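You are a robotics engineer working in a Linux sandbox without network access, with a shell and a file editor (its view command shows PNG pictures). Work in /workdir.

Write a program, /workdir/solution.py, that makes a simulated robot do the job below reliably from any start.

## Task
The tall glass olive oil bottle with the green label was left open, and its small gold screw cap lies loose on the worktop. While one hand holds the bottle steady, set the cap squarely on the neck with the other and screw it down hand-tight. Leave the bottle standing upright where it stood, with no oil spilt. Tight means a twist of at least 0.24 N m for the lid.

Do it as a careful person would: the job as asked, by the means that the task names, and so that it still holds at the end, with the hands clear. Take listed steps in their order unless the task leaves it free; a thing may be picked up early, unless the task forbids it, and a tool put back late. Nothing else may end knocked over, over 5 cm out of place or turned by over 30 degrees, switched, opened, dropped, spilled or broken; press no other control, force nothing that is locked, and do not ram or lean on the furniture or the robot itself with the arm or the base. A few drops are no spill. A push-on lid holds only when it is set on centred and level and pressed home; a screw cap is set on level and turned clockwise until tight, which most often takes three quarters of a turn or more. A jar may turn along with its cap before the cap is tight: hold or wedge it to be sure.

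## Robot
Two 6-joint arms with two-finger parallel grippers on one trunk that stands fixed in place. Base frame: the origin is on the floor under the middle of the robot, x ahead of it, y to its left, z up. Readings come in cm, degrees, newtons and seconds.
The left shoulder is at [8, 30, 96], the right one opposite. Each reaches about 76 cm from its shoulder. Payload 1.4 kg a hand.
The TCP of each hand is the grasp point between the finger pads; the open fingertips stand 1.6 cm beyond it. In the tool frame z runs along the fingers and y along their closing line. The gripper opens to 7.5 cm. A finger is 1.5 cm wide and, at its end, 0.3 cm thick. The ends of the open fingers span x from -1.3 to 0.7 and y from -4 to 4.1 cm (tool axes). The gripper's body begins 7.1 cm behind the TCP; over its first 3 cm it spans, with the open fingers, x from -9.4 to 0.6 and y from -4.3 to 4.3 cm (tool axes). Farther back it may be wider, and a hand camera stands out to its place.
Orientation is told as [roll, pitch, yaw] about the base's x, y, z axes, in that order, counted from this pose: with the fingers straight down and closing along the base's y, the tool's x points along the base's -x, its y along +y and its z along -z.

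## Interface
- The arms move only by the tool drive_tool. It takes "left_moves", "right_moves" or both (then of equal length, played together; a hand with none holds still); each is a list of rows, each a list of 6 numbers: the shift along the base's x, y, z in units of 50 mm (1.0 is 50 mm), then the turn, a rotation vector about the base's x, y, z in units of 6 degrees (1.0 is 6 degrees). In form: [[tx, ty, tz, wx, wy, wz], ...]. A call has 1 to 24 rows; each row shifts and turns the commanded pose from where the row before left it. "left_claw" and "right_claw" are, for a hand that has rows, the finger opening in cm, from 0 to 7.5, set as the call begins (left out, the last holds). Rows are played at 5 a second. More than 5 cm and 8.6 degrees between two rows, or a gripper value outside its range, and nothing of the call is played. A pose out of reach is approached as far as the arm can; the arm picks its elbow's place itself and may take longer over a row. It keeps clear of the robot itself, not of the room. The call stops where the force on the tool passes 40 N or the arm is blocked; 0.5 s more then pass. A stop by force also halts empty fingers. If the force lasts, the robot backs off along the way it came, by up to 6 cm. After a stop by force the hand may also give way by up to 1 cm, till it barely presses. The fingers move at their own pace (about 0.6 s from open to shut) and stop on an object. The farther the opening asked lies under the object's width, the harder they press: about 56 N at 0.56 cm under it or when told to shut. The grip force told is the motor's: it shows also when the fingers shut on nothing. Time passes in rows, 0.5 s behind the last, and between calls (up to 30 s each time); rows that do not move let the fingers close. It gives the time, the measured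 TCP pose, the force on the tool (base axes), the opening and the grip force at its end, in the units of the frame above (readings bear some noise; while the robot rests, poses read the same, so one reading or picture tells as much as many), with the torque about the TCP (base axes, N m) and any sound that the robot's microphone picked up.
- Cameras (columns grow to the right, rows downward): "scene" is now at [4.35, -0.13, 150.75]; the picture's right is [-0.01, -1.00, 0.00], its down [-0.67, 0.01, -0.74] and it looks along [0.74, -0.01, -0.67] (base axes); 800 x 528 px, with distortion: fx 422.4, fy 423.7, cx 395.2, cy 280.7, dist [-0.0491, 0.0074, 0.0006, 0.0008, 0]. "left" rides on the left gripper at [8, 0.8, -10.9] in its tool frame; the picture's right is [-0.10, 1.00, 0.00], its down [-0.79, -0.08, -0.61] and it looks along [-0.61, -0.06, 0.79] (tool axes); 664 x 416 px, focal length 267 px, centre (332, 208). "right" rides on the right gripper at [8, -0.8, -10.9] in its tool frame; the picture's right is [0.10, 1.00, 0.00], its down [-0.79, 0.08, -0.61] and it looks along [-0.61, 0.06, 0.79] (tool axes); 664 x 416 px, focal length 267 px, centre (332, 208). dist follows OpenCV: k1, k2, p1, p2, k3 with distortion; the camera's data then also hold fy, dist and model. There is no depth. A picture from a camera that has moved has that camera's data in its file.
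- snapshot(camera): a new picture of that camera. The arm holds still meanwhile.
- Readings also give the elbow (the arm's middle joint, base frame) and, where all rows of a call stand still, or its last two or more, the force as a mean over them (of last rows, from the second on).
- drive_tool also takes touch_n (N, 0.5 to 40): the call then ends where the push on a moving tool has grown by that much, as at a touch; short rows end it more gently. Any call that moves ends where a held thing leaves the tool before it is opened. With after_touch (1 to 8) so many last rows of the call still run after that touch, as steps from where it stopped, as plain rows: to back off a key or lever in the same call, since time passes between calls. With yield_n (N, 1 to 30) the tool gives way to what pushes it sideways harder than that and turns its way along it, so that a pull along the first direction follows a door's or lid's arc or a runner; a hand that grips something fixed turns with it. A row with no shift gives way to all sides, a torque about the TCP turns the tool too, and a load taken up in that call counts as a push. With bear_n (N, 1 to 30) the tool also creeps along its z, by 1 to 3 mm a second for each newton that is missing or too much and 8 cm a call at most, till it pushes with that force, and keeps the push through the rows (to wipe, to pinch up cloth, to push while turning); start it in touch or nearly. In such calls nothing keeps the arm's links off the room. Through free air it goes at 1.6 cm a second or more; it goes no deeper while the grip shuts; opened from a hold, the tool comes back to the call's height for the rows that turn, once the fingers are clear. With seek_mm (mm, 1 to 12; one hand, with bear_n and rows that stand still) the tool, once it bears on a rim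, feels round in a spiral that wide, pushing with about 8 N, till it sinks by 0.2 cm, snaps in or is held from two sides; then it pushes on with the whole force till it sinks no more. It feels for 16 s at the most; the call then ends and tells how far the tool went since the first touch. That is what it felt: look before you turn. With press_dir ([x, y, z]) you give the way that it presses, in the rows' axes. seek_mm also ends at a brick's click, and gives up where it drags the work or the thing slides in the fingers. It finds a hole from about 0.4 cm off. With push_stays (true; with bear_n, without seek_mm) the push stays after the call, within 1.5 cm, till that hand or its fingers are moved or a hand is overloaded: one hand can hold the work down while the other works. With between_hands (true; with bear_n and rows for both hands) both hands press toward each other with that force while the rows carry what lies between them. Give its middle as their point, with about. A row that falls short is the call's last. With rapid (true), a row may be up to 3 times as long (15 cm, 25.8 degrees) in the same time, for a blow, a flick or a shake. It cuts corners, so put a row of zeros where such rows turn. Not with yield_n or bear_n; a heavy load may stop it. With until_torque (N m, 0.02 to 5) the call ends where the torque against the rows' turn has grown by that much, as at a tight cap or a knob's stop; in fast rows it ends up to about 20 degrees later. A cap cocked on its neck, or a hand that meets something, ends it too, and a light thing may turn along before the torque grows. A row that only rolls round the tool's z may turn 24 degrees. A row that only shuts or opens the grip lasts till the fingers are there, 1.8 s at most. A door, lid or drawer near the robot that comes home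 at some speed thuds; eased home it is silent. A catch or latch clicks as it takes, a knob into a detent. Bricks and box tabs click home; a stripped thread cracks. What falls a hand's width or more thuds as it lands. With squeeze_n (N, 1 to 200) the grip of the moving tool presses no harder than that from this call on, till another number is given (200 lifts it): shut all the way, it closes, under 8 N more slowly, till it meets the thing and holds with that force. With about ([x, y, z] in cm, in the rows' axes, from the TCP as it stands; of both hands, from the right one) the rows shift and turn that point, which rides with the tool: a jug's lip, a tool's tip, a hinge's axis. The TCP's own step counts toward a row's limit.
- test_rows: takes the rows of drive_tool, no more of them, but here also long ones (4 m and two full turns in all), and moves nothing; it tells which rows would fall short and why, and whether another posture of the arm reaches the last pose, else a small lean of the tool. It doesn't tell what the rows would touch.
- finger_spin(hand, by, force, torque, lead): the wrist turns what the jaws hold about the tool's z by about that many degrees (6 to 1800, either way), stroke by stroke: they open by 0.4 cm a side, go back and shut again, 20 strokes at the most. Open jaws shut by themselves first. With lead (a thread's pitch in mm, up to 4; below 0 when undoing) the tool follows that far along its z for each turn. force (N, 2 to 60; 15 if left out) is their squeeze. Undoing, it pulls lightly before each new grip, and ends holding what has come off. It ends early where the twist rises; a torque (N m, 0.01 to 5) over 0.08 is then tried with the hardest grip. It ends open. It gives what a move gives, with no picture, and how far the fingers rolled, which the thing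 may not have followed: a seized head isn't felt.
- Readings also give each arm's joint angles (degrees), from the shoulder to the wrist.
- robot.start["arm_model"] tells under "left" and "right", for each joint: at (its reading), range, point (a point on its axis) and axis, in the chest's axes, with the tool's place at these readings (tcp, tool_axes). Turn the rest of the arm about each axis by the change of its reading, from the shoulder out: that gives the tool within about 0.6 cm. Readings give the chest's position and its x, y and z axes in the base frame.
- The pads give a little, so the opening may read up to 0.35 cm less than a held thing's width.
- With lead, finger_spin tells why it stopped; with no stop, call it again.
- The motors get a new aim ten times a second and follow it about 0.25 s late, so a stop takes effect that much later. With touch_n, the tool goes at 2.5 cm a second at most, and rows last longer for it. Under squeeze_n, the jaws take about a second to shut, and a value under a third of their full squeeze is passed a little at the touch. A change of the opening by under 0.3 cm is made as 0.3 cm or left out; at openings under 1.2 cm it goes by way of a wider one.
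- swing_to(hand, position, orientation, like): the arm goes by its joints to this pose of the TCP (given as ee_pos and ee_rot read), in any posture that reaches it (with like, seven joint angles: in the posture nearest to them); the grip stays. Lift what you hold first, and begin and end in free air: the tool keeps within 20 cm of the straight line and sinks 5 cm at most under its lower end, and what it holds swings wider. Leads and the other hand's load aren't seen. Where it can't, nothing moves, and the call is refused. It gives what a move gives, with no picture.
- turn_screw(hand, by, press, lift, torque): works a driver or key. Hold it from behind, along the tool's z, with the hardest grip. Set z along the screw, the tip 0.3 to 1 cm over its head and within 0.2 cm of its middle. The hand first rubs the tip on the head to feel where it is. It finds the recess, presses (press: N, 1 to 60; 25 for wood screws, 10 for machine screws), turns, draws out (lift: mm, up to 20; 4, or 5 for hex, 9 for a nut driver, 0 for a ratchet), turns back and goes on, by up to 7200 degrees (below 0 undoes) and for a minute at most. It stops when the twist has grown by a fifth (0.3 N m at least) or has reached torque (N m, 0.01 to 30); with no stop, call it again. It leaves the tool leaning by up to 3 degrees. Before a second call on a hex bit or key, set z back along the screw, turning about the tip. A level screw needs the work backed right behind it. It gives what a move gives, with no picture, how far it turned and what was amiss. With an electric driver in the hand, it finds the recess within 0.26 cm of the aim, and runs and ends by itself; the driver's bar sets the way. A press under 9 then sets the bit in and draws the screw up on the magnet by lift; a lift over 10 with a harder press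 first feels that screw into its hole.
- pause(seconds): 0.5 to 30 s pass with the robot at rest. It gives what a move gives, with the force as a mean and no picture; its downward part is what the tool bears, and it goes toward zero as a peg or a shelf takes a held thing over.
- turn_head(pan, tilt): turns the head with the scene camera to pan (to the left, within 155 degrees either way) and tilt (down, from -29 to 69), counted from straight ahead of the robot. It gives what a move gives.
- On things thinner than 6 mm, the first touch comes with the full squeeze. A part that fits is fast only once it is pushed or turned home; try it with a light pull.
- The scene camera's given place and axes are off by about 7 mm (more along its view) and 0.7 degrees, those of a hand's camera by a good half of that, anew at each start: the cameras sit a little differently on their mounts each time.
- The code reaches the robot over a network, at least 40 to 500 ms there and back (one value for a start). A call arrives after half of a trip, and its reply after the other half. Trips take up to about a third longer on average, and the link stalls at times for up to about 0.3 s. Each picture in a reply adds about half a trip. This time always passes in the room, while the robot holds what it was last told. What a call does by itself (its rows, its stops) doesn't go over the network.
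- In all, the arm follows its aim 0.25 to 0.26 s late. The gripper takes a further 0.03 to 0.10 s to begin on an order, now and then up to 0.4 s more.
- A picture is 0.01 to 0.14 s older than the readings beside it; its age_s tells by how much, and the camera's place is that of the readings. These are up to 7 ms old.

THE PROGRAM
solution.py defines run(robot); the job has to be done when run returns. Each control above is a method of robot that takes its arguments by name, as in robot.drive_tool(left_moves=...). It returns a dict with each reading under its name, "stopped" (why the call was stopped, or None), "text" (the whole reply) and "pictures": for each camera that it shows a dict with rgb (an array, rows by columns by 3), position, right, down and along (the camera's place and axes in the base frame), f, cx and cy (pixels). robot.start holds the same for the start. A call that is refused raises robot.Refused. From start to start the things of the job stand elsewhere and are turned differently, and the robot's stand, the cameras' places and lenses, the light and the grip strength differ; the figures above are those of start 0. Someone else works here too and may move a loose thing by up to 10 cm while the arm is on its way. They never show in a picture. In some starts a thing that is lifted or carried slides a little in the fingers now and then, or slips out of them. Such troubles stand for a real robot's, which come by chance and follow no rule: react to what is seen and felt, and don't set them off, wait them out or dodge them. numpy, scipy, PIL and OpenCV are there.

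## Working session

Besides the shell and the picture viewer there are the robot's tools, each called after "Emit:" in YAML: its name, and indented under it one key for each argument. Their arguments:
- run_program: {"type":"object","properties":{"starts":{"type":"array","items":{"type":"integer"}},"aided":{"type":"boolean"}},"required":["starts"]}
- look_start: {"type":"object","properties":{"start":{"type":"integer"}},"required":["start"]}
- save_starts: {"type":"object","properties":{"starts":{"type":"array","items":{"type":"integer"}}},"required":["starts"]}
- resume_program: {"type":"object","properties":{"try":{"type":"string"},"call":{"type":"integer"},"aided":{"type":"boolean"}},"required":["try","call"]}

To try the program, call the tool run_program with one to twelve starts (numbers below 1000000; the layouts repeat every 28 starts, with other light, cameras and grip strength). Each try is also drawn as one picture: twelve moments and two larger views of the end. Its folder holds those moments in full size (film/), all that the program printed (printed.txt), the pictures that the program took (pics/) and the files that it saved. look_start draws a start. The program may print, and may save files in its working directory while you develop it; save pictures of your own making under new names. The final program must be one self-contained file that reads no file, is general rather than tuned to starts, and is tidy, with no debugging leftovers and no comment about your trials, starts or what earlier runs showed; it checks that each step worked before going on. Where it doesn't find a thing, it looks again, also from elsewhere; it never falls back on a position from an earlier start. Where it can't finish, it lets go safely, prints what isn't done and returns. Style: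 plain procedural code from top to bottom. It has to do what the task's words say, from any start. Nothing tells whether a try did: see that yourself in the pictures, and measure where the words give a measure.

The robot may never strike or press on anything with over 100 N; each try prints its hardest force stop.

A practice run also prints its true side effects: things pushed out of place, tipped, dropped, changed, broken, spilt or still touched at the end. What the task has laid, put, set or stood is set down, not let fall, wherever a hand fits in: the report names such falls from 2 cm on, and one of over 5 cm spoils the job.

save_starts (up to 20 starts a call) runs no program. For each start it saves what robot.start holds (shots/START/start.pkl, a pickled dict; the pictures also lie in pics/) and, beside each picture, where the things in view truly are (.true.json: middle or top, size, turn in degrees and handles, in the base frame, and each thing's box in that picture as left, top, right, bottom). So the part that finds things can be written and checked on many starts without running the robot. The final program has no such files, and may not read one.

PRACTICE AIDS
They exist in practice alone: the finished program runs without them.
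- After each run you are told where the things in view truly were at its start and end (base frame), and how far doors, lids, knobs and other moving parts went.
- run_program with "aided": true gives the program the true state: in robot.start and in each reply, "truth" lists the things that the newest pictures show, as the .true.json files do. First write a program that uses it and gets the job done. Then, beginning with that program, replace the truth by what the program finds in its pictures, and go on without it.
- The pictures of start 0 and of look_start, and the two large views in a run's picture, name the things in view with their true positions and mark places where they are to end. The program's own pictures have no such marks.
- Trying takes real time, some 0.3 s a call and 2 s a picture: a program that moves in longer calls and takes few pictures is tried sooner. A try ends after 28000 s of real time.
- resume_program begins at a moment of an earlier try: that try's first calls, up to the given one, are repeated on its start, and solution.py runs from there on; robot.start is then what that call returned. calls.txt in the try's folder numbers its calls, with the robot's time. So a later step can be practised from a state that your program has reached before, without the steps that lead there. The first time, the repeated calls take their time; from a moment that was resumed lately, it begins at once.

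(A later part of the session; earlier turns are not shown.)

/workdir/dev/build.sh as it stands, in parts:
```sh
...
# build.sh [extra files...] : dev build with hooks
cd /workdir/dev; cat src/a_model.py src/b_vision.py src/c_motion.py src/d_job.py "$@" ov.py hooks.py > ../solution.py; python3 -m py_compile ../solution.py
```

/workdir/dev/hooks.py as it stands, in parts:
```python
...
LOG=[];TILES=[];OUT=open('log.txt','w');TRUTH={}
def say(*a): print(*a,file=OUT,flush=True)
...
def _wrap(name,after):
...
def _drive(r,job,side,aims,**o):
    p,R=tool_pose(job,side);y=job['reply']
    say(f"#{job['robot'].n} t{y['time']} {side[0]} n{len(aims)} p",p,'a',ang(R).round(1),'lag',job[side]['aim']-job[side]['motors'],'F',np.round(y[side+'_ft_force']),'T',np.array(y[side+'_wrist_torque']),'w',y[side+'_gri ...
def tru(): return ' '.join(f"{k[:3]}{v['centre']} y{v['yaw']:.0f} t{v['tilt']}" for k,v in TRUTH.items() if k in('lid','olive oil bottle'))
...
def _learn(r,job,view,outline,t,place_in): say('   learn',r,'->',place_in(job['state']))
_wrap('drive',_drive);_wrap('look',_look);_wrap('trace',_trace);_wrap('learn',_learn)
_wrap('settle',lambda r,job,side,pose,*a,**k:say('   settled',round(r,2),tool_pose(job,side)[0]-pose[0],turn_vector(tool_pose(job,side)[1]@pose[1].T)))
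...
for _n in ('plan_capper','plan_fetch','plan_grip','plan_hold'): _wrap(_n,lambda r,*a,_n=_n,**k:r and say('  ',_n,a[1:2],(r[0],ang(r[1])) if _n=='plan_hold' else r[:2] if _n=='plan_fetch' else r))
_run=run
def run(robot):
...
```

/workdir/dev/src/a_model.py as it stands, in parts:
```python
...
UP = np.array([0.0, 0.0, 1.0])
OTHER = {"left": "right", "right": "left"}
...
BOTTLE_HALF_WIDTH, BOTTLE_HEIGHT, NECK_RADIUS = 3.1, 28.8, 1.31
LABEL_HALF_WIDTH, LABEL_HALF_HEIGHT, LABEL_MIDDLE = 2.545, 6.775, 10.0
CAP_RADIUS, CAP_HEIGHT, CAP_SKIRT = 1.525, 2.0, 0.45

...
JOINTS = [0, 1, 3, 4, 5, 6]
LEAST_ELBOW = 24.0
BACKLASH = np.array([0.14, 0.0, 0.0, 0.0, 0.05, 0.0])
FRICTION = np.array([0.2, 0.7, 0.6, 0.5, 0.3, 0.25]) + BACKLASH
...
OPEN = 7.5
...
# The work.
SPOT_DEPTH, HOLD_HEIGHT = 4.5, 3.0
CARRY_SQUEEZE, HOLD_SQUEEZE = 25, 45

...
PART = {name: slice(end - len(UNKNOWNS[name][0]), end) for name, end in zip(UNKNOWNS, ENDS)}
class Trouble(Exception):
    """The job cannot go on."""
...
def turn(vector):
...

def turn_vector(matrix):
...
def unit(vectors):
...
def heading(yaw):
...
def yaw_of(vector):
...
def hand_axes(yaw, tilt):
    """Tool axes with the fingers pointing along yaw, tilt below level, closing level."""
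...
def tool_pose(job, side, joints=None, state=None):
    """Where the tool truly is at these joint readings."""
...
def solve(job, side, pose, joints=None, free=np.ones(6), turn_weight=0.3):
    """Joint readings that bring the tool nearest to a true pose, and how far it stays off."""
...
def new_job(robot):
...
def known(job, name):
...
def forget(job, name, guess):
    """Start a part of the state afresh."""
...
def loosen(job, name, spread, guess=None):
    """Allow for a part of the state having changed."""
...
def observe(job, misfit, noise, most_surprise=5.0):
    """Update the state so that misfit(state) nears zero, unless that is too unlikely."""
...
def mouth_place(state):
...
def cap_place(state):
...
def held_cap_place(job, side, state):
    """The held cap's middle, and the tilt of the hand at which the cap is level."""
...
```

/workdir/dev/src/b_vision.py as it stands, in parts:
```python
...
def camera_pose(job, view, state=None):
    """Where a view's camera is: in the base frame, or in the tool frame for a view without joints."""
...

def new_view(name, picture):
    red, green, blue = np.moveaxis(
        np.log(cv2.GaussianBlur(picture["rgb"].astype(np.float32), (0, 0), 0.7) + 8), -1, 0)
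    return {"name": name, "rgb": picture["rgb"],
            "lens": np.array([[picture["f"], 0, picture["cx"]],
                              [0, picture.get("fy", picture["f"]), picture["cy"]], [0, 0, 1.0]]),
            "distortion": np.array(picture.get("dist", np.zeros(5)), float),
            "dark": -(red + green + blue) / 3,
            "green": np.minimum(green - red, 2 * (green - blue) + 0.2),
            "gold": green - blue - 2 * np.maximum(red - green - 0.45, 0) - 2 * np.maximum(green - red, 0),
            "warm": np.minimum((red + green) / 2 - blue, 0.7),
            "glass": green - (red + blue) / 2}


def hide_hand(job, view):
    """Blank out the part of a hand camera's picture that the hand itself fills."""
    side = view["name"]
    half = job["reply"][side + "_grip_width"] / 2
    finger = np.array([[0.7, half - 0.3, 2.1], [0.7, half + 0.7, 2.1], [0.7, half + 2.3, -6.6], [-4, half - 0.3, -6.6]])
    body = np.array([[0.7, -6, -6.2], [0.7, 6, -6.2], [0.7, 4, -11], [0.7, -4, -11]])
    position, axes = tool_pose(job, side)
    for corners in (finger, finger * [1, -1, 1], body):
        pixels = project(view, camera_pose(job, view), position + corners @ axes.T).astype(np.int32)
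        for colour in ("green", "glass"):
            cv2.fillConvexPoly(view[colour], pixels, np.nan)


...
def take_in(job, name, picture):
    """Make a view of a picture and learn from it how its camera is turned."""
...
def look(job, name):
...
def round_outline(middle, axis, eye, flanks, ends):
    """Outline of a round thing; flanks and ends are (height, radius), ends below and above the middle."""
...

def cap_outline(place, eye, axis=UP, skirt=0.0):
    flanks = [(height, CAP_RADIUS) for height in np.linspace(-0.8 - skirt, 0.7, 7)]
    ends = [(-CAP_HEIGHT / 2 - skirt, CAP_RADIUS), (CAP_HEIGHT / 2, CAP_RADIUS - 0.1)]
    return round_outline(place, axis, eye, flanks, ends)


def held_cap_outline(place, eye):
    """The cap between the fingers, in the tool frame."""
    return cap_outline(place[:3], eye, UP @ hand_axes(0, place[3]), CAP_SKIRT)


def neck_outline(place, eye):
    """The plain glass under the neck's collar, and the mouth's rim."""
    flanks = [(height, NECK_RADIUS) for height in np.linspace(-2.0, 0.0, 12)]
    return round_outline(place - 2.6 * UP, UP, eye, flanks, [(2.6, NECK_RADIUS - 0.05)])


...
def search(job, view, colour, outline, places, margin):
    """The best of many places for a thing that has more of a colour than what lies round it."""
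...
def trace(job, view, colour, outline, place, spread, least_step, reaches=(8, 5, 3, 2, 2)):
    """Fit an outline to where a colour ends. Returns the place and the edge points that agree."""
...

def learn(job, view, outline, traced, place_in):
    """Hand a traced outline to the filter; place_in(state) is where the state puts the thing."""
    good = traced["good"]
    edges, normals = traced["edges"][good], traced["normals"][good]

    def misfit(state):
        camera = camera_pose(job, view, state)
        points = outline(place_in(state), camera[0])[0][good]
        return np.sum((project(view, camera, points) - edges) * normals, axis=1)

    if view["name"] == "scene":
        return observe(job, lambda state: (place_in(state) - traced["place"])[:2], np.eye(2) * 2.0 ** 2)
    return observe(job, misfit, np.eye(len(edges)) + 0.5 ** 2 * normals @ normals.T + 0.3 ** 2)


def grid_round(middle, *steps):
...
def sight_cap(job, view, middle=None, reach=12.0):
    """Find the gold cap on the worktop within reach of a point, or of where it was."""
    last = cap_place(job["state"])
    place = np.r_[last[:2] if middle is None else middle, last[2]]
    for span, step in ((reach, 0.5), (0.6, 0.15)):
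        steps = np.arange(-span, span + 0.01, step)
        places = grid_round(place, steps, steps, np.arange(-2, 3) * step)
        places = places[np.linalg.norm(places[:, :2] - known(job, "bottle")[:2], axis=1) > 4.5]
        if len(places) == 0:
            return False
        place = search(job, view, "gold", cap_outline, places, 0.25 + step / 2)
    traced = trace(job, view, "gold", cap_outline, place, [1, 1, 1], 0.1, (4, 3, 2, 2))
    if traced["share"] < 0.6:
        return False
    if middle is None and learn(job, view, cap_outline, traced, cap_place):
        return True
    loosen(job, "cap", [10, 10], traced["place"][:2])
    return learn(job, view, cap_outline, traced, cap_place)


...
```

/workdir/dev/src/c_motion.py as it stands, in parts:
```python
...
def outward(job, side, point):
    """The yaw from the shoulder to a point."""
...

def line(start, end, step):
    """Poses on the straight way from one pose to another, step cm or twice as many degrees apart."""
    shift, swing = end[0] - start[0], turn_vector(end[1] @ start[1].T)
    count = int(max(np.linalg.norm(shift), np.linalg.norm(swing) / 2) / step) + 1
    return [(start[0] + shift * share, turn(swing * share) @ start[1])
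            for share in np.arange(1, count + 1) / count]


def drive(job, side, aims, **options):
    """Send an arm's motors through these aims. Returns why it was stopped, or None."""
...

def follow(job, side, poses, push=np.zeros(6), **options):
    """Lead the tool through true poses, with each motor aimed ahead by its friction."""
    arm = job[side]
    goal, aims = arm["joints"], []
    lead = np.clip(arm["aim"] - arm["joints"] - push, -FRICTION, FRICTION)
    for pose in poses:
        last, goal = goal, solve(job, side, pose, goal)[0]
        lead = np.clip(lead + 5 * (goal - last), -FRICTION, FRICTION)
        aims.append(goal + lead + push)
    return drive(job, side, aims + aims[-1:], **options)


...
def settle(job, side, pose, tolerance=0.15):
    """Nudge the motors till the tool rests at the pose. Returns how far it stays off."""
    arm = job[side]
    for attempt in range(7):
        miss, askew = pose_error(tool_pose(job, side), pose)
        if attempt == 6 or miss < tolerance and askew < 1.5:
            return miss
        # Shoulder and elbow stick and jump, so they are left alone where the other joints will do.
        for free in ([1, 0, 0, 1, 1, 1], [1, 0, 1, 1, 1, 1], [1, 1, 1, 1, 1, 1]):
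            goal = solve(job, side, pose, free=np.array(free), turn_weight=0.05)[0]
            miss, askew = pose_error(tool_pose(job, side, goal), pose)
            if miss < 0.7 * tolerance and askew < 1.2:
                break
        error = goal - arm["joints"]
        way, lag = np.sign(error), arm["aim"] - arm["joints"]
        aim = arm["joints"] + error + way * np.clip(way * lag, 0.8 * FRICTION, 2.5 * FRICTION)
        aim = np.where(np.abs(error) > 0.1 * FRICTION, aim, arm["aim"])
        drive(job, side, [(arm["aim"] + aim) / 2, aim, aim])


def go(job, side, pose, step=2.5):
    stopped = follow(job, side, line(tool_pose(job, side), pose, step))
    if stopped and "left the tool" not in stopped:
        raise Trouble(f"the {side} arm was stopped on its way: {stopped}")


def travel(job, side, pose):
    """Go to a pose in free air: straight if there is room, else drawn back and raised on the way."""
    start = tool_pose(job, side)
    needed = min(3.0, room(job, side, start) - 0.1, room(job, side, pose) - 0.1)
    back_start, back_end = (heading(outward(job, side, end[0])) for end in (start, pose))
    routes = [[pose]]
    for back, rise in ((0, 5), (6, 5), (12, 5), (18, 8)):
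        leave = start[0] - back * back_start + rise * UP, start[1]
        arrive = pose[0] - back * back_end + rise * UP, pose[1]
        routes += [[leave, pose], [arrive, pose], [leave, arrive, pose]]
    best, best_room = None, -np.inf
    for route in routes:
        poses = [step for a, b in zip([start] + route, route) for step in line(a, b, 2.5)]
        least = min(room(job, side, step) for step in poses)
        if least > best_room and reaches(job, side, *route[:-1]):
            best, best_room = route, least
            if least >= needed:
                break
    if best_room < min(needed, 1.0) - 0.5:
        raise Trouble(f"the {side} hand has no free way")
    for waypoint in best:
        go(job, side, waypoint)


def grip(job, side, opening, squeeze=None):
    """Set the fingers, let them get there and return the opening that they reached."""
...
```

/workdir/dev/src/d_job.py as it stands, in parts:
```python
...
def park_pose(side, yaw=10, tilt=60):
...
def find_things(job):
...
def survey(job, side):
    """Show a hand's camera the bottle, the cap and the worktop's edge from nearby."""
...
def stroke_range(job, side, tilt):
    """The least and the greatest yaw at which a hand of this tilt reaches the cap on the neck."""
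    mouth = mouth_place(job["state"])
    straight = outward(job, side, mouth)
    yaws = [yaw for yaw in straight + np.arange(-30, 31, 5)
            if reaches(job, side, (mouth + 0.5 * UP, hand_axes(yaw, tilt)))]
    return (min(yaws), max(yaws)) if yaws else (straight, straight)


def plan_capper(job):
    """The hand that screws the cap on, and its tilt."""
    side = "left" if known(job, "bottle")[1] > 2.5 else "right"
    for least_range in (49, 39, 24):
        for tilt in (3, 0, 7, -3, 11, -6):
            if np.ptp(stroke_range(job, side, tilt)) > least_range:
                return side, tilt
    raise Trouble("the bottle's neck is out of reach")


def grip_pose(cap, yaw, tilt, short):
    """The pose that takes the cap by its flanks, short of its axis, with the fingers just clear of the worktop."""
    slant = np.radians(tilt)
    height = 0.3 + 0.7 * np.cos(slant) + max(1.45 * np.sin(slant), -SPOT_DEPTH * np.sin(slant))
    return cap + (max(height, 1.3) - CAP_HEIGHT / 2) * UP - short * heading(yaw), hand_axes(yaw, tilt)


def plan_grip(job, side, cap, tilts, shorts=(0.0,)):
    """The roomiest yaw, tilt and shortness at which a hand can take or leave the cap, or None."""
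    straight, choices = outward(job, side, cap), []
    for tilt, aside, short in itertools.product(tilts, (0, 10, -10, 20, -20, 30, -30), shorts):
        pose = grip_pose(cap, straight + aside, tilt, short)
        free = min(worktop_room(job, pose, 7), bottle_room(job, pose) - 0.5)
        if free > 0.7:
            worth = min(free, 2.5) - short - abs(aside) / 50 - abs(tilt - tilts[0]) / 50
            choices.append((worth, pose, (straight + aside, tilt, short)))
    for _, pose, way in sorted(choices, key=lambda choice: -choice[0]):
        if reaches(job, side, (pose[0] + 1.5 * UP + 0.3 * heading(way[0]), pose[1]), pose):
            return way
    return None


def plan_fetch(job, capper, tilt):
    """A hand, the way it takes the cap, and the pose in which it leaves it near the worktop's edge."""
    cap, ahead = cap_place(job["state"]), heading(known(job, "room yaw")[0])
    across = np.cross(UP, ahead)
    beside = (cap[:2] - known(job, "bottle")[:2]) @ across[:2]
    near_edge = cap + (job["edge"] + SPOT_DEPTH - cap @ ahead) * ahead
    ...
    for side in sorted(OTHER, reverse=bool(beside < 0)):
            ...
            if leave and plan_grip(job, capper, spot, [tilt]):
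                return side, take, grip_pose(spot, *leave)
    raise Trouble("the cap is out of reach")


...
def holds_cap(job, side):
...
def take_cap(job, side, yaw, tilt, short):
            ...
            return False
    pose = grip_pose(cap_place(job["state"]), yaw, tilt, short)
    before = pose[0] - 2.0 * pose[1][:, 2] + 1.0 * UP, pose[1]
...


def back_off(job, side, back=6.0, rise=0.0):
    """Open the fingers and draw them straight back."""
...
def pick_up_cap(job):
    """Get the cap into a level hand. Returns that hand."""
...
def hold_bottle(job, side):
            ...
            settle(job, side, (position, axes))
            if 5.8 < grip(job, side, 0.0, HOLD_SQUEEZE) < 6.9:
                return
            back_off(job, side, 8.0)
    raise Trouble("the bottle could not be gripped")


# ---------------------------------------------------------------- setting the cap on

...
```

```bash
cd /workdir/dev; cp -r src src_v1; python3 - <<'EOF'
def sub(p,*pairs):
    s=open(p).read()
    for a,b in pairs:
        assert s.count(a)==1,(p,a,s.count(a))
        s=s.replace(a,b)
    open(p,'w').write(s)
sub('src/a_model.py',
 ("1.525, 2.0, 0.45","1.525, 2.0, 0.5\nSEAT = -0.3     # from the mouth to the middle of a cap that sits on the thread"),
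 ("LEAST_ELBOW = 24.0","LEAST_ELBOW = 27.0"),
 ("SPOT_DEPTH, HOLD_HEIGHT = 4.5, 3.0\nCARRY_SQUEEZE, HOLD_SQUEEZE = 25, 45",
  "SPOT_DEPTH, HOLD_HEIGHT, HOVER = 4.5, 3.0, 2.1\nCARRY_SQUEEZE, TURN_SQUEEZE, HOLD_SQUEEZE = 25, 30, 45\nTIGHT_TWIST = 0.33"),
)
sub('src/b_vision.py',
 ('''def new_view(name, picture):''','''def without_glints(colour):
    return cv2.morphologyEx(colour, cv2.MORPH_CLOSE, np.ones((3, 9), np.uint8))


def new_view(name, picture):'''),
 ('''"gold": green - blue - 2 * np.maximum(red - green - 0.45, 0) - 2 * np.maximum(green - red, 0),''',
  '''"gold": without_glints(
                green - blue - 2 * np.maximum(red - green - 0.45, 0) - 2 * np.maximum(green - red, 0)),'''),
 ('''"glass": green - (red + blue) / 2}''','''"glass": without_glints(green - (red + blue) / 2)}'''),
 ('''        for colour in ("green", "glass"):
            cv2.fillConvexPoly(view[colour], pixels, np.nan)''','''        cv2.fillConvexPoly(view["green"], pixels, np.nan)'''),
 ('''def cap_outline(place, eye, axis=UP, skirt=0.0):
    flanks = [(height, CAP_RADIUS) for height in np.linspace(-0.8 - skirt, 0.7, 7)]
    ends = [(-CAP_HEIGHT / 2 - skirt, CAP_RADIUS), (CAP_HEIGHT / 2, CAP_RADIUS - 0.1)]
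    return round_outline(place, axis, eye, flanks, ends)


def held_cap_outline(place, eye):
    """The cap between the fingers, in the tool frame."""
    return cap_outline(place[:3], eye, UP @ hand_axes(0, place[3]), CAP_SKIRT)


def neck_outline(place, eye):
    """The plain glass under the neck's collar, and the mouth's rim."""
    flanks = [(height, NECK_RADIUS) for height in np.linspace(-2.0, 0.0, 12)]
    return round_outline(place - 2.6 * UP, UP, eye, flanks, [(2.6, NECK_RADIUS - 0.05)])
''','''def cap_outline(place, eye, axis=UP, skirt=0.0, lower_end=True):
    flanks = [(height, CAP_RADIUS) for height in np.linspace(-0.8 - skirt, 0.7, 7)]
    ends = [(CAP_HEIGHT / 2, CAP_RADIUS - 0.1)] + [(-CAP_HEIGHT / 2 - skirt, CAP_RADIUS)] * lower_end
    return round_outline(place, axis, eye, flanks, ends)


def neck_outline(place, eye):
    """The plain glass under the neck's collar."""
    flanks = [(height, NECK_RADIUS) for height in np.linspace(-1.1, 1.1, 14)]
    return round_outline(place - 3.7 * UP, UP, eye, flanks, [])
'''),
 ('''def learn(job, view, outline, traced, place_in):
    """Hand a traced outline to the filter; place_in(state) is where the state puts the thing."""''',
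  '''def best_trace(job, view, colour, outline, places, *options):
    return max((trace(job, view, colour, outline, place, *options) for place in places),
               key=lambda traced: traced["share"])


def learn(job, view, outline, traced, place_in, swelling=0.3):
    """Hand a traced outline to the filter; place_in(state) is where the state puts the thing.

    Swelling is by how many pixels the whole outline may look too wide or too narrow.
    """'''),
 ("normals @ normals.T + 0.3 ** 2)","normals @ normals.T + swelling ** 2)"),
 ('''    traced = trace(job, view, "gold", cap_outline, place, [1, 1, 1], 0.1, (4, 3, 2, 2))
    if traced["share"] < 0.6:
        return False
    if middle is None and learn(job, view, cap_outline, traced, cap_place):
        return True
    loosen(job, "cap", [10, 10], traced["place"][:2])
    return learn(job, view, cap_outline, traced, cap_place)
''','''    traced = best_trace(job, view, "gold", cap_outline, [place, last], [1, 1, 1], 0.1, (4, 3, 2, 2))
    if traced["share"] < 0.65:
        return False
    if middle is None and learn(job, view, cap_outline, traced, cap_place):
        return True
    if traced["share"] < 0.75:
        return False
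    loosen(job, "cap", [10, 10], traced["place"][:2])
    return learn(job, view, cap_outline, traced, cap_place)


def sight_held_cap(job, view):
    """Learn how the cap sits between the fingers. Over the neck, its lower end is hidden."""
    middle = held_cap_place(job, view["name"], job["state"])
    in_the_clear = np.linalg.norm((middle[:3] - mouth_place(job["state"]))[:2]) > 4
    view, last = dict(view, joints=None), known(job, "held cap")

    def outline(place, eye):
        return cap_outline(place[:3], eye, UP @ hand_axes(0, place[3]), CAP_SKIRT, in_the_clear)

    def place_in(state):
        return state[PART["held cap"]]

    steps = np.arange(-1.8, 1.81, 0.15)
    place = search(job, view, "warm", outline, grid_round(last, steps, [0], steps, [0]), 0.2)
    traced = best_trace(job, view, "warm", outline, [last, place], [0.5, 0.1, 0.5, 4], 0.12, (6, 4, 3, 2, 2))
    if traced["share"] < 0.6:
        return False
    loosen(job, "held cap", [0.05, 0.02, 0.05, 0.3])
    if learn(job, view, outline, traced, place_in):
        return True
    loosen(job, "held cap", [0.8, 0.1, 0.8, 4.0])
    return learn(job, view, outline, traced, place_in)


def sight_neck(job, view):
    """Learn where the neck stands across the line of sight."""
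    last = mouth_place(job["state"])
    across = unit(np.cross(UP, last - camera_pose(job, view)[0]))
    place = search(job, view, "glass", neck_outline, last + np.arange(-1.5, 1.51, 0.05)[:, None] * across, 0.15)
    traced = best_trace(job, view, "glass", neck_outline, [last, place], [0.3, 0.3, 0.01], 0.025, (4, 3, 2, 2))
    if traced["share"] < 0.6:
        return False
    if learn(job, view, neck_outline, traced, mouth_place, 2.0):
        return True
    loosen(job, "lean", [1.0, 1.0, 0.0])
    return learn(job, view, neck_outline, traced, mouth_place, 2.0)
'''),
)
sub('src/c_motion.py',
 ('''    """Poses on the straight way from one pose to another, step cm or twice as many degrees apart."""
    shift, swing = end[0] - start[0], turn_vector(end[1] @ start[1].T)
    count = int(max(np.linalg.norm(shift), np.linalg.norm(swing) / 2) / step) + 1
    return [(start[0] + shift * share, turn(swing * share) @ start[1])
            for share in np.arange(1, count + 1) / count]''',
  '''    """Poses on the straight way from one pose to another, about step cm or twice as many degrees apart."""
    shift, swing = end[0] - start[0], turn_vector(end[1] @ start[1].T)
    count = int(max(np.linalg.norm(shift), np.linalg.norm(swing) / 2) / step) + 5
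    return [(start[0] + shift * share, turn(swing * share) @ start[1]) for share in eased(count)]'''),
 ('''def line(start, end, step):''','''def eased(count):
    """Shares of a way that start and end gently, so that the soft arm does not swing."""
    return (1 - np.cos(np.pi * np.arange(1, count + 1) / count)) / 2


def line(start, end, step):'''),
 ('''def follow(job, side, poses, push=np.zeros(6), **options):
    """Lead the tool through true poses, with each motor aimed ahead by its friction."""
    arm = job[side]
    goal, aims = arm["joints"], []
    lead = np.clip(arm["aim"] - arm["joints"] - push, -FRICTION, FRICTION)
    for pose in poses:
        last, goal = goal, solve(job, side, pose, goal)[0]
        lead = np.clip(lead + 5 * (goal - last), -FRICTION, FRICTION)
        aims.append(goal + lead + push)
    return drive(job, side, aims + aims[-1:], **options)
''','''def go(job, side, pose, step=2.5, touching=False):
    """Lead the tool straight to a true pose, with each motor aimed ahead by its friction."""
    arm = job[side]
    goal, aims = arm["joints"], []
    lead = np.clip(arm["aim"] - arm["joints"], -FRICTION, FRICTION)
    for waypoint in line(tool_pose(job, side), pose, step):
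        last, goal = goal, solve(job, side, waypoint, goal)[0]
        lead = np.clip(lead + 5 * (goal - last), -FRICTION, FRICTION)
        aims.append(goal + lead)
    stopped = drive(job, side, aims + aims[-1:] * (3 if touching else 1))
    if stopped and not touching and "left the tool" not in stopped:
        raise Trouble(f"the {side} arm was stopped on its way: {stopped}")
    # In free air, a lag far beyond the friction means that the robot has cut the way short.
    if not touching and np.any(np.abs(arm["aim"] - arm["joints"]) > 3 * FRICTION + 0.3):
        arm["aim"] = arm["joints"] + lead
'''),
 ('''        drive(job, side, [(arm["aim"] + aim) / 2, aim, aim])


def go(job, side, pose, step=2.5):
    stopped = follow(job, side, line(tool_pose(job, side), pose, step))
    if stopped and "left the tool" not in stopped:
        raise Trouble(f"the {side} arm was stopped on its way: {stopped}")
''','''        drive(job, side, [arm["aim"] + (aim - arm["aim"]) * share for share in [*eased(8), 1]])
'''),
 ("for step in line(a, b, 2.5)]","for step in line(a, b, 2.0)]"),
)
sub('src/d_job.py',
 ('''reaches the cap on the neck."""''','''reaches over the neck."""'''),
 ("(mouth + 0.5 * UP, hand_axes(yaw, tilt))","(mouth + (HOVER + 0.3) * UP, hand_axes(yaw, tilt))"),
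 ('''    for least_range in (49, 39, 24):
        for tilt in (3, 0, 7, -3, 11, -6):''','''    for least_range in (39, 29, 19):
        for tilt in (3, 0, -3, 7, -6, 11):'''),
 ('''def grip_pose(cap, yaw, tilt, short):''','''def grip_pose(job, cap, yaw, tilt, short):'''),
 ('''    slant = np.radians(tilt)
    height = 0.3 + 0.7 * np.cos(slant) + max(1.45 * np.sin(slant), -SPOT_DEPTH * np.sin(slant))''',
  '''    slant, depth = np.radians(tilt), cap @ heading(known(job, "room yaw")[0]) - job["edge"]
    height = 0.3 + 0.7 * np.cos(slant) + max(1.45 * np.sin(slant), -depth * np.sin(slant))'''),
 ("shorts=(0.0,)","shorts=(0.25,)"),
 ("pose = grip_pose(cap, straight","pose = grip_pose(job, cap, straight"),
 ("grip_pose(spot, *leave)","grip_pose(job, spot, *leave)"),
 ('pose = grip_pose(cap_place','pose = grip_pose(job, cap_place'),
)
s=open('src/d_job.py').read()
s=s[:s.index('# ---------------------------------------------------------------- setting the cap on')]
s+='''# ---------------------------------------------------------------- carrying the cap

def cap_pose(job, middle, yaw):
    """The pose of the hand that holds the cap level with its middle at a point."""
    held = known(job, "held cap")
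    axes = hand_axes(yaw, held[3])
    return middle - axes @ held[:3], axes


def cap_height(job, side):
    """How far the held cap's middle is above the mouth."""
    return held_cap_place(job, side, job["state"])[2] - mouth_place(job["state"])[2]


def hand_yaw(job, side):
    return yaw_of(tool_pose(job, side)[1][:, 2])


def cap_sits_well(job, side):
    """Whether the cap is seen squarely between the pads."""
    if not holds_cap(job, side) or not any(sight_held_cap(job, look(job, side)) for _ in range(2)):
        return False
    down, _, ahead, tilt = known(job, "held cap")
    return -0.7 < down < 1.1 and -1.0 < ahead < 0.9 and np.ptp(stroke_range(job, side, tilt)) > 19


def wait_beside_neck(job, side):
    mouth = mouth_place(job["state"])
    yaw = outward(job, side, mouth)
    across = np.cross(UP, heading(yaw))
    aside = np.sign((cap_place(job["state"]) - mouth) @ across) * across
    go(job, side, cap_pose(job, mouth + 6 * aside - 3 * heading(yaw) + (HOVER + 0.5) * UP, yaw))


def lift_cap(job, side):
    position, axes = tool_pose(job, side)
    job["taken at"] = position, axes
    go(job, side, (position + 2 * UP, axes), 0.7)
    for height in (position[2] + 13, mouth_place(job["state"])[2] + 2):
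        if holds_cap(job, side):
            go(job, side, (np.r_[position[:2], height], axes))
    if holds_cap(job, side):
        wait_beside_neck(job, side)


def put_down_cap(job, side):
    """Take the cap back to where it was picked up."""
    position, axes = job["taken at"]
    height = max(known(job, "worktop")[0] + CAP_HEIGHT / 2 + known(job, "held cap")[0], position[2] - 0.3)
    go(job, side, (np.r_[position[:2], tool_pose(job, side)[0][2]], axes))
    go(job, side, (np.r_[position[:2], height + 1.5], axes))
    go(job, side, (np.r_[position[:2], height], axes), 0.4, touching=True)
    loosen(job, "cap", [1.0, 1.0], held_cap_place(job, side, job["state"])[:2])
    back_off(job, side, 4.0, 2.0)


# ---------------------------------------------------------------- setting the cap on

def line_up(job, side):
    """Hover over the neck and sight it from several sides, till the cap hangs right over it."""
    low, high = stroke_range(job, side, known(job, "held cap")[3])
    middle, sightings = (low + high) / 2, 0
    for yaw in (high - 3, low + 3, middle):
        go(job, side, cap_pose(job, mouth_place(job["state"]) + HOVER * UP, yaw), 1.5)
        if not holds_cap(job, side):
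            return False
        view = look(job, side)
        sightings += sight_neck(job, view)
    if not sight_held_cap(job, view) or sightings < 2:
        return False
    settle(job, side, cap_pose(job, mouth_place(job["state"]) + (HOVER - 0.5) * UP, middle), 0.12)
    return holds_cap(job, side)


def sink_cap(job, side):
    """Lower the cap with a light push, twisting it to and fro and feeling round till it slips over the neck."""
    middle = hand_yaw(job, side)
    tries = [(0, 0), (0.2, 0), (-0.2, 0), (0, 0.15), (0, -0.15), (0.4, 0.05), (-0.4, -0.05), (0, 0)]
    for twist in (0, 8, -8, 8, -8, 8, -8, 8, -8, 8, -8, 0):
        height = cap_height(job, side)
        if height < SEAT + 0.3 or not tries or not holds_cap(job, side):
            break
        offset = turn(UP * middle) @ np.r_[tries[0], max(height - 1.0, SEAT - 0.2)]
        go(job, side, cap_pose(job, mouth_place(job["state"]) + offset, middle + twist), 0.8, touching=True)
        if cap_height(job, side) > max(height - 0.4, 0.5):
            tries.pop(0)
    if not holds_cap(job, side) or not sight_held_cap(job, look(job, side)) or cap_height(job, side) > SEAT + 0.6:
        return False
    observe(job, lambda state: (held_cap_place(job, side, state)[:3] - mouth_place(state))[:2], np.eye(2) * 0.1 ** 2)
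    return True


def set_on(job, side):
    """Get the held cap onto the neck's thread."""
    for _ in range(3):
        if not cap_sits_well(job, side):
            return False
        if line_up(job, side) and sink_cap(job, side):
            return True
        if not holds_cap(job, side):
            return False
        go(job, side, cap_pose(job, mouth_place(job["state"]) + HOVER * UP, hand_yaw(job, side)), 0.5, touching=True)
        wait_beside_neck(job, side)
    return False


# ---------------------------------------------------------------- screwing the cap down

def twist_cap(job, side, yaw):
    """Swing the hand about the neck. Returns the twist that it feels against a clockwise turn."""
    go(job, side, cap_pose(job, mouth_place(job["state"]) + (SEAT - 0.1) * UP, yaw), 2.0, touching=True)
    return job["reply"][side + "_wrist_torque"][2]


def grip_afresh(job, side, yaw, squeeze):
    """Let go of the cap on the neck and take it again from another side. Returns the wrist's own friction."""
    grip(job, side, 5.0)
    forget(job, "held cap", [0.3, 0.0, 0.0, known(job, "held cap")[3]])
    friction = -twist_cap(job, side, yaw)
    settle(job, side, cap_pose(job, mouth_place(job["state"]) + SEAT * UP, yaw), 0.3)
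    grip(job, side, 0.0, squeeze)
    if not holds_cap(job, side):
        raise Trouble("the cap is no longer on the neck")
    return friction


def screw_down(job, side):
    """Turn the cap clockwise in strokes till it stays hard to turn. Returns how far it was turned."""
    low, high = stroke_range(job, side, known(job, "held cap")[3])
    turned, frictions, twists = 0.0, [], [0.0]
    while turned < 900:
        frictions.append(grip_afresh(job, side, high, TURN_SQUEEZE + max(turned - 400, 0) / 15))
        for yaw in np.linspace(high, low, 4)[1:]:
            twists.append(twist_cap(job, side, yaw) - max(np.mean(frictions), 0))
            turned += (high - low) / 3
            if min(twists[-2:]) > TIGHT_TWIST:
                return turned, twists[-1]
    raise Trouble("the cap does not get tight")


def cap_is_home(job, side):
    """Open the fingers and see whether the cap sits right down on the neck."""
    grip(job, side, OPEN)
    return any(sight_held_cap(job, look(job, side)) for _ in range(2)) and cap_height(job, side) < SEAT + 0.3


# ---------------------------------------------------------------- the job

def let_go_of_bottle(job):
    side = job.pop("holder", None)
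    if side:
        back_off(job, side, 10.0)
        travel(job, side, park_pose(side))


def close_bottle(job):
    for side in OTHER:
        take_in(job, side, job["robot"].start["pictures"][side])
    find_things(job)
    for side in OTHER:
        go(job, side, park_pose(side))
    for side in OTHER:
        survey(job, side)
        travel(job, side, park_pose(side))
    for _ in range(5):
        side = pick_up_cap(job)
        lift_cap(job, side)
        if cap_sits_well(job, side):
            hold_bottle(job, OTHER[side])
            if set_on(job, side):
                break
            let_go_of_bottle(job)
        if holds_cap(job, side):
            put_down_cap(job, side)
        else:
            grip(job, side, OPEN)
            travel(job, side, park_pose(side))
            find_things(job)
    else:
        raise Trouble("the cap could not be set on the neck")
    turned, twist = screw_down(job, side)
    home = cap_is_home(job, side)
    back_off(job, side, 9.0)
    let_go_of_bottle(job)
    if not home:
        raise Trouble("the cap is not seen to sit right down on the neck")
    print(f"Done: the cap was turned by {turned:.0f} degrees, up to a twist of {twist:.2f} N m.")


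def run(robot):
    job = new_job(robot)
    try:
        close_bottle(job)
    except (Trouble, robot.Refused) as trouble:
        print("Not done:", trouble)
'''
s=s.replace('''            if 5.8 < grip(job, side, 0.0, HOLD_SQUEEZE) < 6.9:
                return''','''            if 5.8 < grip(job, side, 0.0, HOLD_SQUEEZE) < 6.9:
                job["holder"] = side
                loosen(job, "lean", [0.25, 0.25, 0.03])
                return''')
open('src/d_job.py','w').write(s)
sub('hooks.py',("tru() if job.get('capper') else '')","tru() if tru()!=LAST[0] else '');LAST[0]=tru()"),("LOG=[];","LAST=[''];LOG=[];"),
 ("_run=run","""def _true(r,job,side,*a):
    if 'lid' in TRUTH and 'olive oil bottle' in TRUTH:
        Y=turn(-UP*hand_yaw(job,side));e=held_cap_place(job,side,job['state'])[:3]-mouth_place(job['state']);t=np.array(TRUTH['lid']['centre'])-TRUTH['olive oil bottle']['centre']-14.4*UP
        say('   REL',r,'est',Y@e,'true',Y@t,'held',known(job,'held cap'))
for _n in ('line_up','sink_cap','cap_is_home'): _wrap(_n,_true)
for _n in ('cap_sits_well','set_on','screw_down','twist_cap','take_cap'): _wrap(_n,lambda r,*a,_n=_n:say('  ',_n,r))
_run=run"""),
 ("_wrap('trace',_trace)","_wrap('trace',_trace)"))
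EOF
./build.sh; python3 t1.py | awk '{print}' | cut -c1-130; cat mock.py
```

```text
0 True [0.1] True 0.9 [0.22 0.62 4.23] True 0.0 [-0.56  0.53] [91.] -9.61 0.9
1 True [0.46] True 0.77 [-1.71 -0.17 -0.95] True 0.0 [-0.15 -0.13] [91.] -10.65 0.7
2 True [0.2] True 0.85 [-1.58  0.83  7.28] True 0.0 [-0.91  0.47] [91.] -9.21 0.7
3 True [-0.27] True 0.79 [-0.18  0.53  6.7 ] True 0.0 [0.69 0.12] [91.] -10.46 0.6
4 True [0.85] True 0.9 [1.78 0.36 0.69] True 0.0 [ 1.99 -0.12] [91.] -11.04 0.6
5 True [0.15] True 0.88 [ 0.24 -0.03  2.46] True 0.0 [ 2.38 -0.48] [91.] -11.62 0.6
6 True [-0.5] True 0.79 [-1.78 -0.12  0.81] True 0.0 [-1.93  0.01] [91.] -9.58 0.7
7 True [0.08] True 0.79 [1.31 0.63 0.23] True 0.0 [-0.39 -0.29] [91.] -14.32 0.7
8 True [0.06] True 1.0 [-0.28  0.33  9.85] True 0.0 [-0.85 -0.12] [91.] -9.8 0.6
9 True [0.11] True 0.79 [-1.57 -0.37  3.34] True 0.0 [-0.22 -0.47] [91.] -10.83 0.7
10 True [-0.61] True 0.85 [-1.37 -0.38 -4.28] True 0.0 [ 0.98 -0.79] [91.] -11.19 0.4
11 True [0.31] True 0.85 [-0.51  0.89 11.95] True 0.0 [-0.38  0.44] [91.] -9.25 0.5
12 True [-0.14] True 0.98 [-0.29  0.62  9.56] True 0.0 [-0.91  0.16] [91.] -9.49 0.5
13 True [-0.84] True 0.98 [-1.15 -0.66  8.06] True 0.0 [-0.49 -1.25] [91.] -10.43 0.6
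14 True [0.14] True 0.92 [1.44 0.63 8.74] True 0.0 [-0.35  0.06] [91.] -9.71 0.6
15 True [0.48] True 0.94 [-0.01  0.64 10.08] True 0.0 [-0.35  0.23] [91.] -9.93 0.6
16 True [-0.74] True 0.83 [-1.31 -0.68  7.09] True 0.0 [-0.63 -1.16] [91.] -10.21 0.5
17 True [-0.15] True 0.77 [-0.69 -0.35  0.58] True 0.0 [ 0.51 -0.29] [91.] -9.76 0.6
18 True [0.11] True 0.83 [-0.38  0.45  4.26] True 0.0 [0.17 0.18] [91.] -10.73 0.5
19 True [0.56] True 0.92 [-0.36  0.61  7.26] True 0.0 [1.11 0.19] [91.] -10.64 0.4
20 True [0.37] True 0.69 [ 0.53 -0.15  2.65] True 0.0 [ 1.79 -0.4 ] [91.] -10.86 0.6
21 True [0.21] True 0.9 [ 0.48 -0.12 -0.21] True 0.0 [ 0.89 -0.66] [91.] -10.8 0.5
22 True [-0.35] True 0.81 [-1.46 -0.15  3.45] True 0.0 [-0.44 -0.39] [91.] -9.81 0.6
23 True [-0.12] True 0.83 [-2.01  0.12  1.71] True 0.0 [-1.39 -0.12] [91.] -9.78 0.5
24 True [0.37] True 0.92 [-1.92  0.49  3.57] True 0.0 [-2.08  0.63] [91.] -9.79 0.4
25 True [-0.42] True 0.96 [-0.15  0.16  9.59] True 0.0 [-1.48 -0.31] [91.] -9.51 0.5
26 True [0.35] True 0.92 [0.94 0.41 0.73] True 0.0 [ 1.83 -0.65] [91.] -10.93 0.6
27 True [-0.92] True 0.94 [ 0.04 -0.07  6.33] True 0.0 [-0.51 -0.51] [91.] -9.44 0.7
28 True [0.14] True 0.94 [-1.53  0.7   7.1 ] True 0.0 [-0.95  0.38] [91.] -10.31 0.9
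29 True [0.4] True 0.88 [0.44 1.   0.93] True 0.0 [0.75 0.05] [91.] -11.13 0.8
30 True [-0.31] True 0.94 [1.94 0.71 8.43] True 0.0 [0.83 0.25] [91.] -9.38 0.7
31 True [0.37] True 0.92 [-1.38  0.6   1.07] True 0.0 [-0.63  0.5 ] [91.] -9.96 0.8
32 True [-0.29] True 0.81 [ 0.84 -0.61 -0.93] True 0.0 [-0.21 -0.89] [91.] -9.35 0.8
33 True [-0.76] True 0.73 [ 0.7  -0.08  2.82] True 0.0 [ 0.75 -0.31] [91.] -9.88 0.7
34 True [-0.1] True 0.81 [-1.14  0.4   0.87] True 0.0 [0.51 0.22] [91.] -9.98 0.9
35 True [-0.21] True 0.81 [-0.52 -0.66  2.83] True 0.0 [ 1.56 -1.35] [91.] -11.15 0.8
36 True [0.06] True 0.9 [-0.82 -0.2   5.68] True 0.0 [ 0.3  -0.67] [91.] -11.1 0.7
37 True [0.41] True 0.79 [ 0.34 -0.05  5.72] True 0.0 [-0.71 -0.  ] [91.] -9.8 0.9
38 True [0.57] True 0.77 [-0.63  0.52 -7.57] True 0.0 [0.33 1.04] [91.] -10.88 0.7
39 True [0.23] True 0.96 [ 0.38  0.36 10.12] True 0.0 [-0.09 -0.09] [91.] -9.54 0.7
"""kinematic mock: python3 mock.py START  (runs ../solution.py with sightings stubbed by the truth)"""
import sys,pickle,os,json,numpy as np
os.makedirs('/tmp/mock',exist_ok=True);os.chdir('/tmp/mock')
def main(st,capshift=(0,0),botshift=(0,0)):
    G={};exec(open('/workdir/solution.py').read(),G);Rot=G['Rotation']
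    S=pickle.load(open(f'/workdir/shots/{st}/start.pkl','rb'))
    T=json.load(open(f'/workdir/shots/{st}/pics/000_scene.true.json'));T=T.get('things',T) if isinstance(T,dict) else T
    b0=np.array([x for x in T if x['name']=='olive oil bottle'][0]['centre']);W=dict(cap=b0[:2]+[3,-14]+capshift,b=b0[:2]+botshift,held=None)
    class R:
        start=S;Refused=Exception
    r=R();J=G['new_job'](r);J['state'][:]=0;cmd={s:G['chain'](J[s],J[s]['at'])[:2] for s in('left','right')};q={s:J[s]['at'].copy() for s in cmd};w={s:7.5 for s in cmd};tm=[0]
    def reply():
        o=dict(stopped=None,text='',time=round(tm[0],1),pictures={})
        for s in cmd:
            p,A=G['chain'](J[s],q[s])[:2];o.update({s+'_ee_pos':p.round(2),s+'_ee_rot':Rot.from_matrix(A@np.diag([-1.,1,-1])).as_euler('xyz',degrees=True).round(1),s+'_joint angles':np.insert(q[s],2,0).round(1),s+'_ft_force':np.zeros(3),s+'_wrist_torque':np.zeros(3),s+'_grip_width':w[s],s+'_finger_force':0})
        return o
    def drive_tool(**k):
        for s in cmd:
            if s+'_moves' in k: assert 1<=len(k[s+'_moves'])<=24
            for row in k.get(s+'_moves',[]):
                row=np.array(row);assert np.linalg.norm(row[:3])<=1 and np.linalg.norm(row[3:])*6<=8.6;tm[0]+=.2
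                cmd[s]=(cmd[s][0]+5*row[:3],G['turn'](6*row[3:])@cmd[s][1]);a,e=G['solve'](J,s,cmd[s],q[s]);f=G['FRICTION']-G['BACKLASH'];q[s]=np.clip(q[s],a-f,a+f)
                if e>1.6: print('OUT OF REACH',s,e,a)
            if s+'_claw' in k:
                P=G['chain'](J[s],q[s])[0];w[s]=max(k[s+'_claw'],6.27 if P[2]<112 and np.linalg.norm(P[:2]-W['b'])<3 else 3.15)
        tm[0]+=.8;return reply()
    def snapshot(camera):
        p=dict(S['pictures'][camera])
        if camera!='scene':
            P,A=G['chain'](J[camera],q[camera])[:2];C=A@J[camera]['camera axes'];p.update(position=P+A@J[camera]['camera place'],right=C[:,0],down=C[:,1],along=C[:,2])
        return dict(pictures={camera:p})
    r.drive_tool=drive_tool;r.snapshot=snapshot;r.turn_head=lambda **k:reply();r.pause=lambda **k:reply()
    def setter(name,val):
        def f(job,view,*a,**k):
            if name=='cap' and 'cap seen' in W: return True
            job['state'][G['PART'][name]]=val();W[name+' seen']=1;P=G['PART'][name];job['covariance'][P,P]=np.eye(len(val()))*.01;return True
        return f
    G.update(room_axes=lambda *a:None,sight_bottle=setter('bottle',lambda:np.r_[W['b'],0]),sight_cap=setter('cap',lambda:W['cap']),sight_edge=lambda *a:b0[0]-7.2,sight_fingers=lambda *a:True,sight_neck=lambda *a,**k:True,sight_held_cap=lambda *a,**k:True)
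    G['run'](r);return tm[0],G
if __name__=='__main__':
    for st in sys.argv[1:]: 
        try: print(st,round(main(int(st))[0]),*[l.strip().replace('np.float64','') for l in open('/tmp/mock/log.txt') if l.strip().startswith(('plan_fetch','capper','range'))],[l.strip() for l in open('/tmp/mock/log.txt') if 'plan_hold' in l][-1:])
        except Exception as e: print(st,'FAIL',repr(e))
```

```bash
cd /workdir/dev; time python3 mock.py 2 16 0 5 14 2>&1 | cut -c1-250; grep -E "plan_capper" /tmp/mock/log.txt | head -3
```

```text
Not done: the cap does not get tight
2 395 plan_fetch ('left',) ('right', ((25.70166178476921), 45, 0.3)) ["plan_hold ('right',) (array([56.5, 10. , 94. ]), array([0., 0., 0.]))"]
Not done: the cap does not get tight
16 490 plan_fetch ('right',) ('right', ((14.038350240227084), 40, 0.3)) ["plan_hold ('left',) (array([66.5,  0. , 94. ]), array([0., 0., 0.]))"]
Not done: the cap does not get tight
0 451 plan_fetch ('left',) ('right', ((2.101763662970974), 30, 0.3)) ["plan_hold ('right',) (array([66.5, 10. , 94. ]), array([0., 0., 0.]))"]
Not done: the cap does not get tight
5 495 plan_fetch ('left',) ('right', ((8.171385793109724), 35, 0.3)) ["plan_hold ('right',) (array([66.5,  5. , 94. ]), array([0., 0., 0.]))"]
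Not done: the cap does not get tight
14 392 plan_fetch ('left',) ('right', ((27.93700457486459), 45, 0.3)) ["plan_hold ('right',) (array([51.5, 10. , 94. ]), array([0., 0., 0.]))"]
   plan_capper () ('left', 3)
   plan_capper () ('left', 3)
real	0m46.422s
user	0m46.163s
sys	0m0.352s
```

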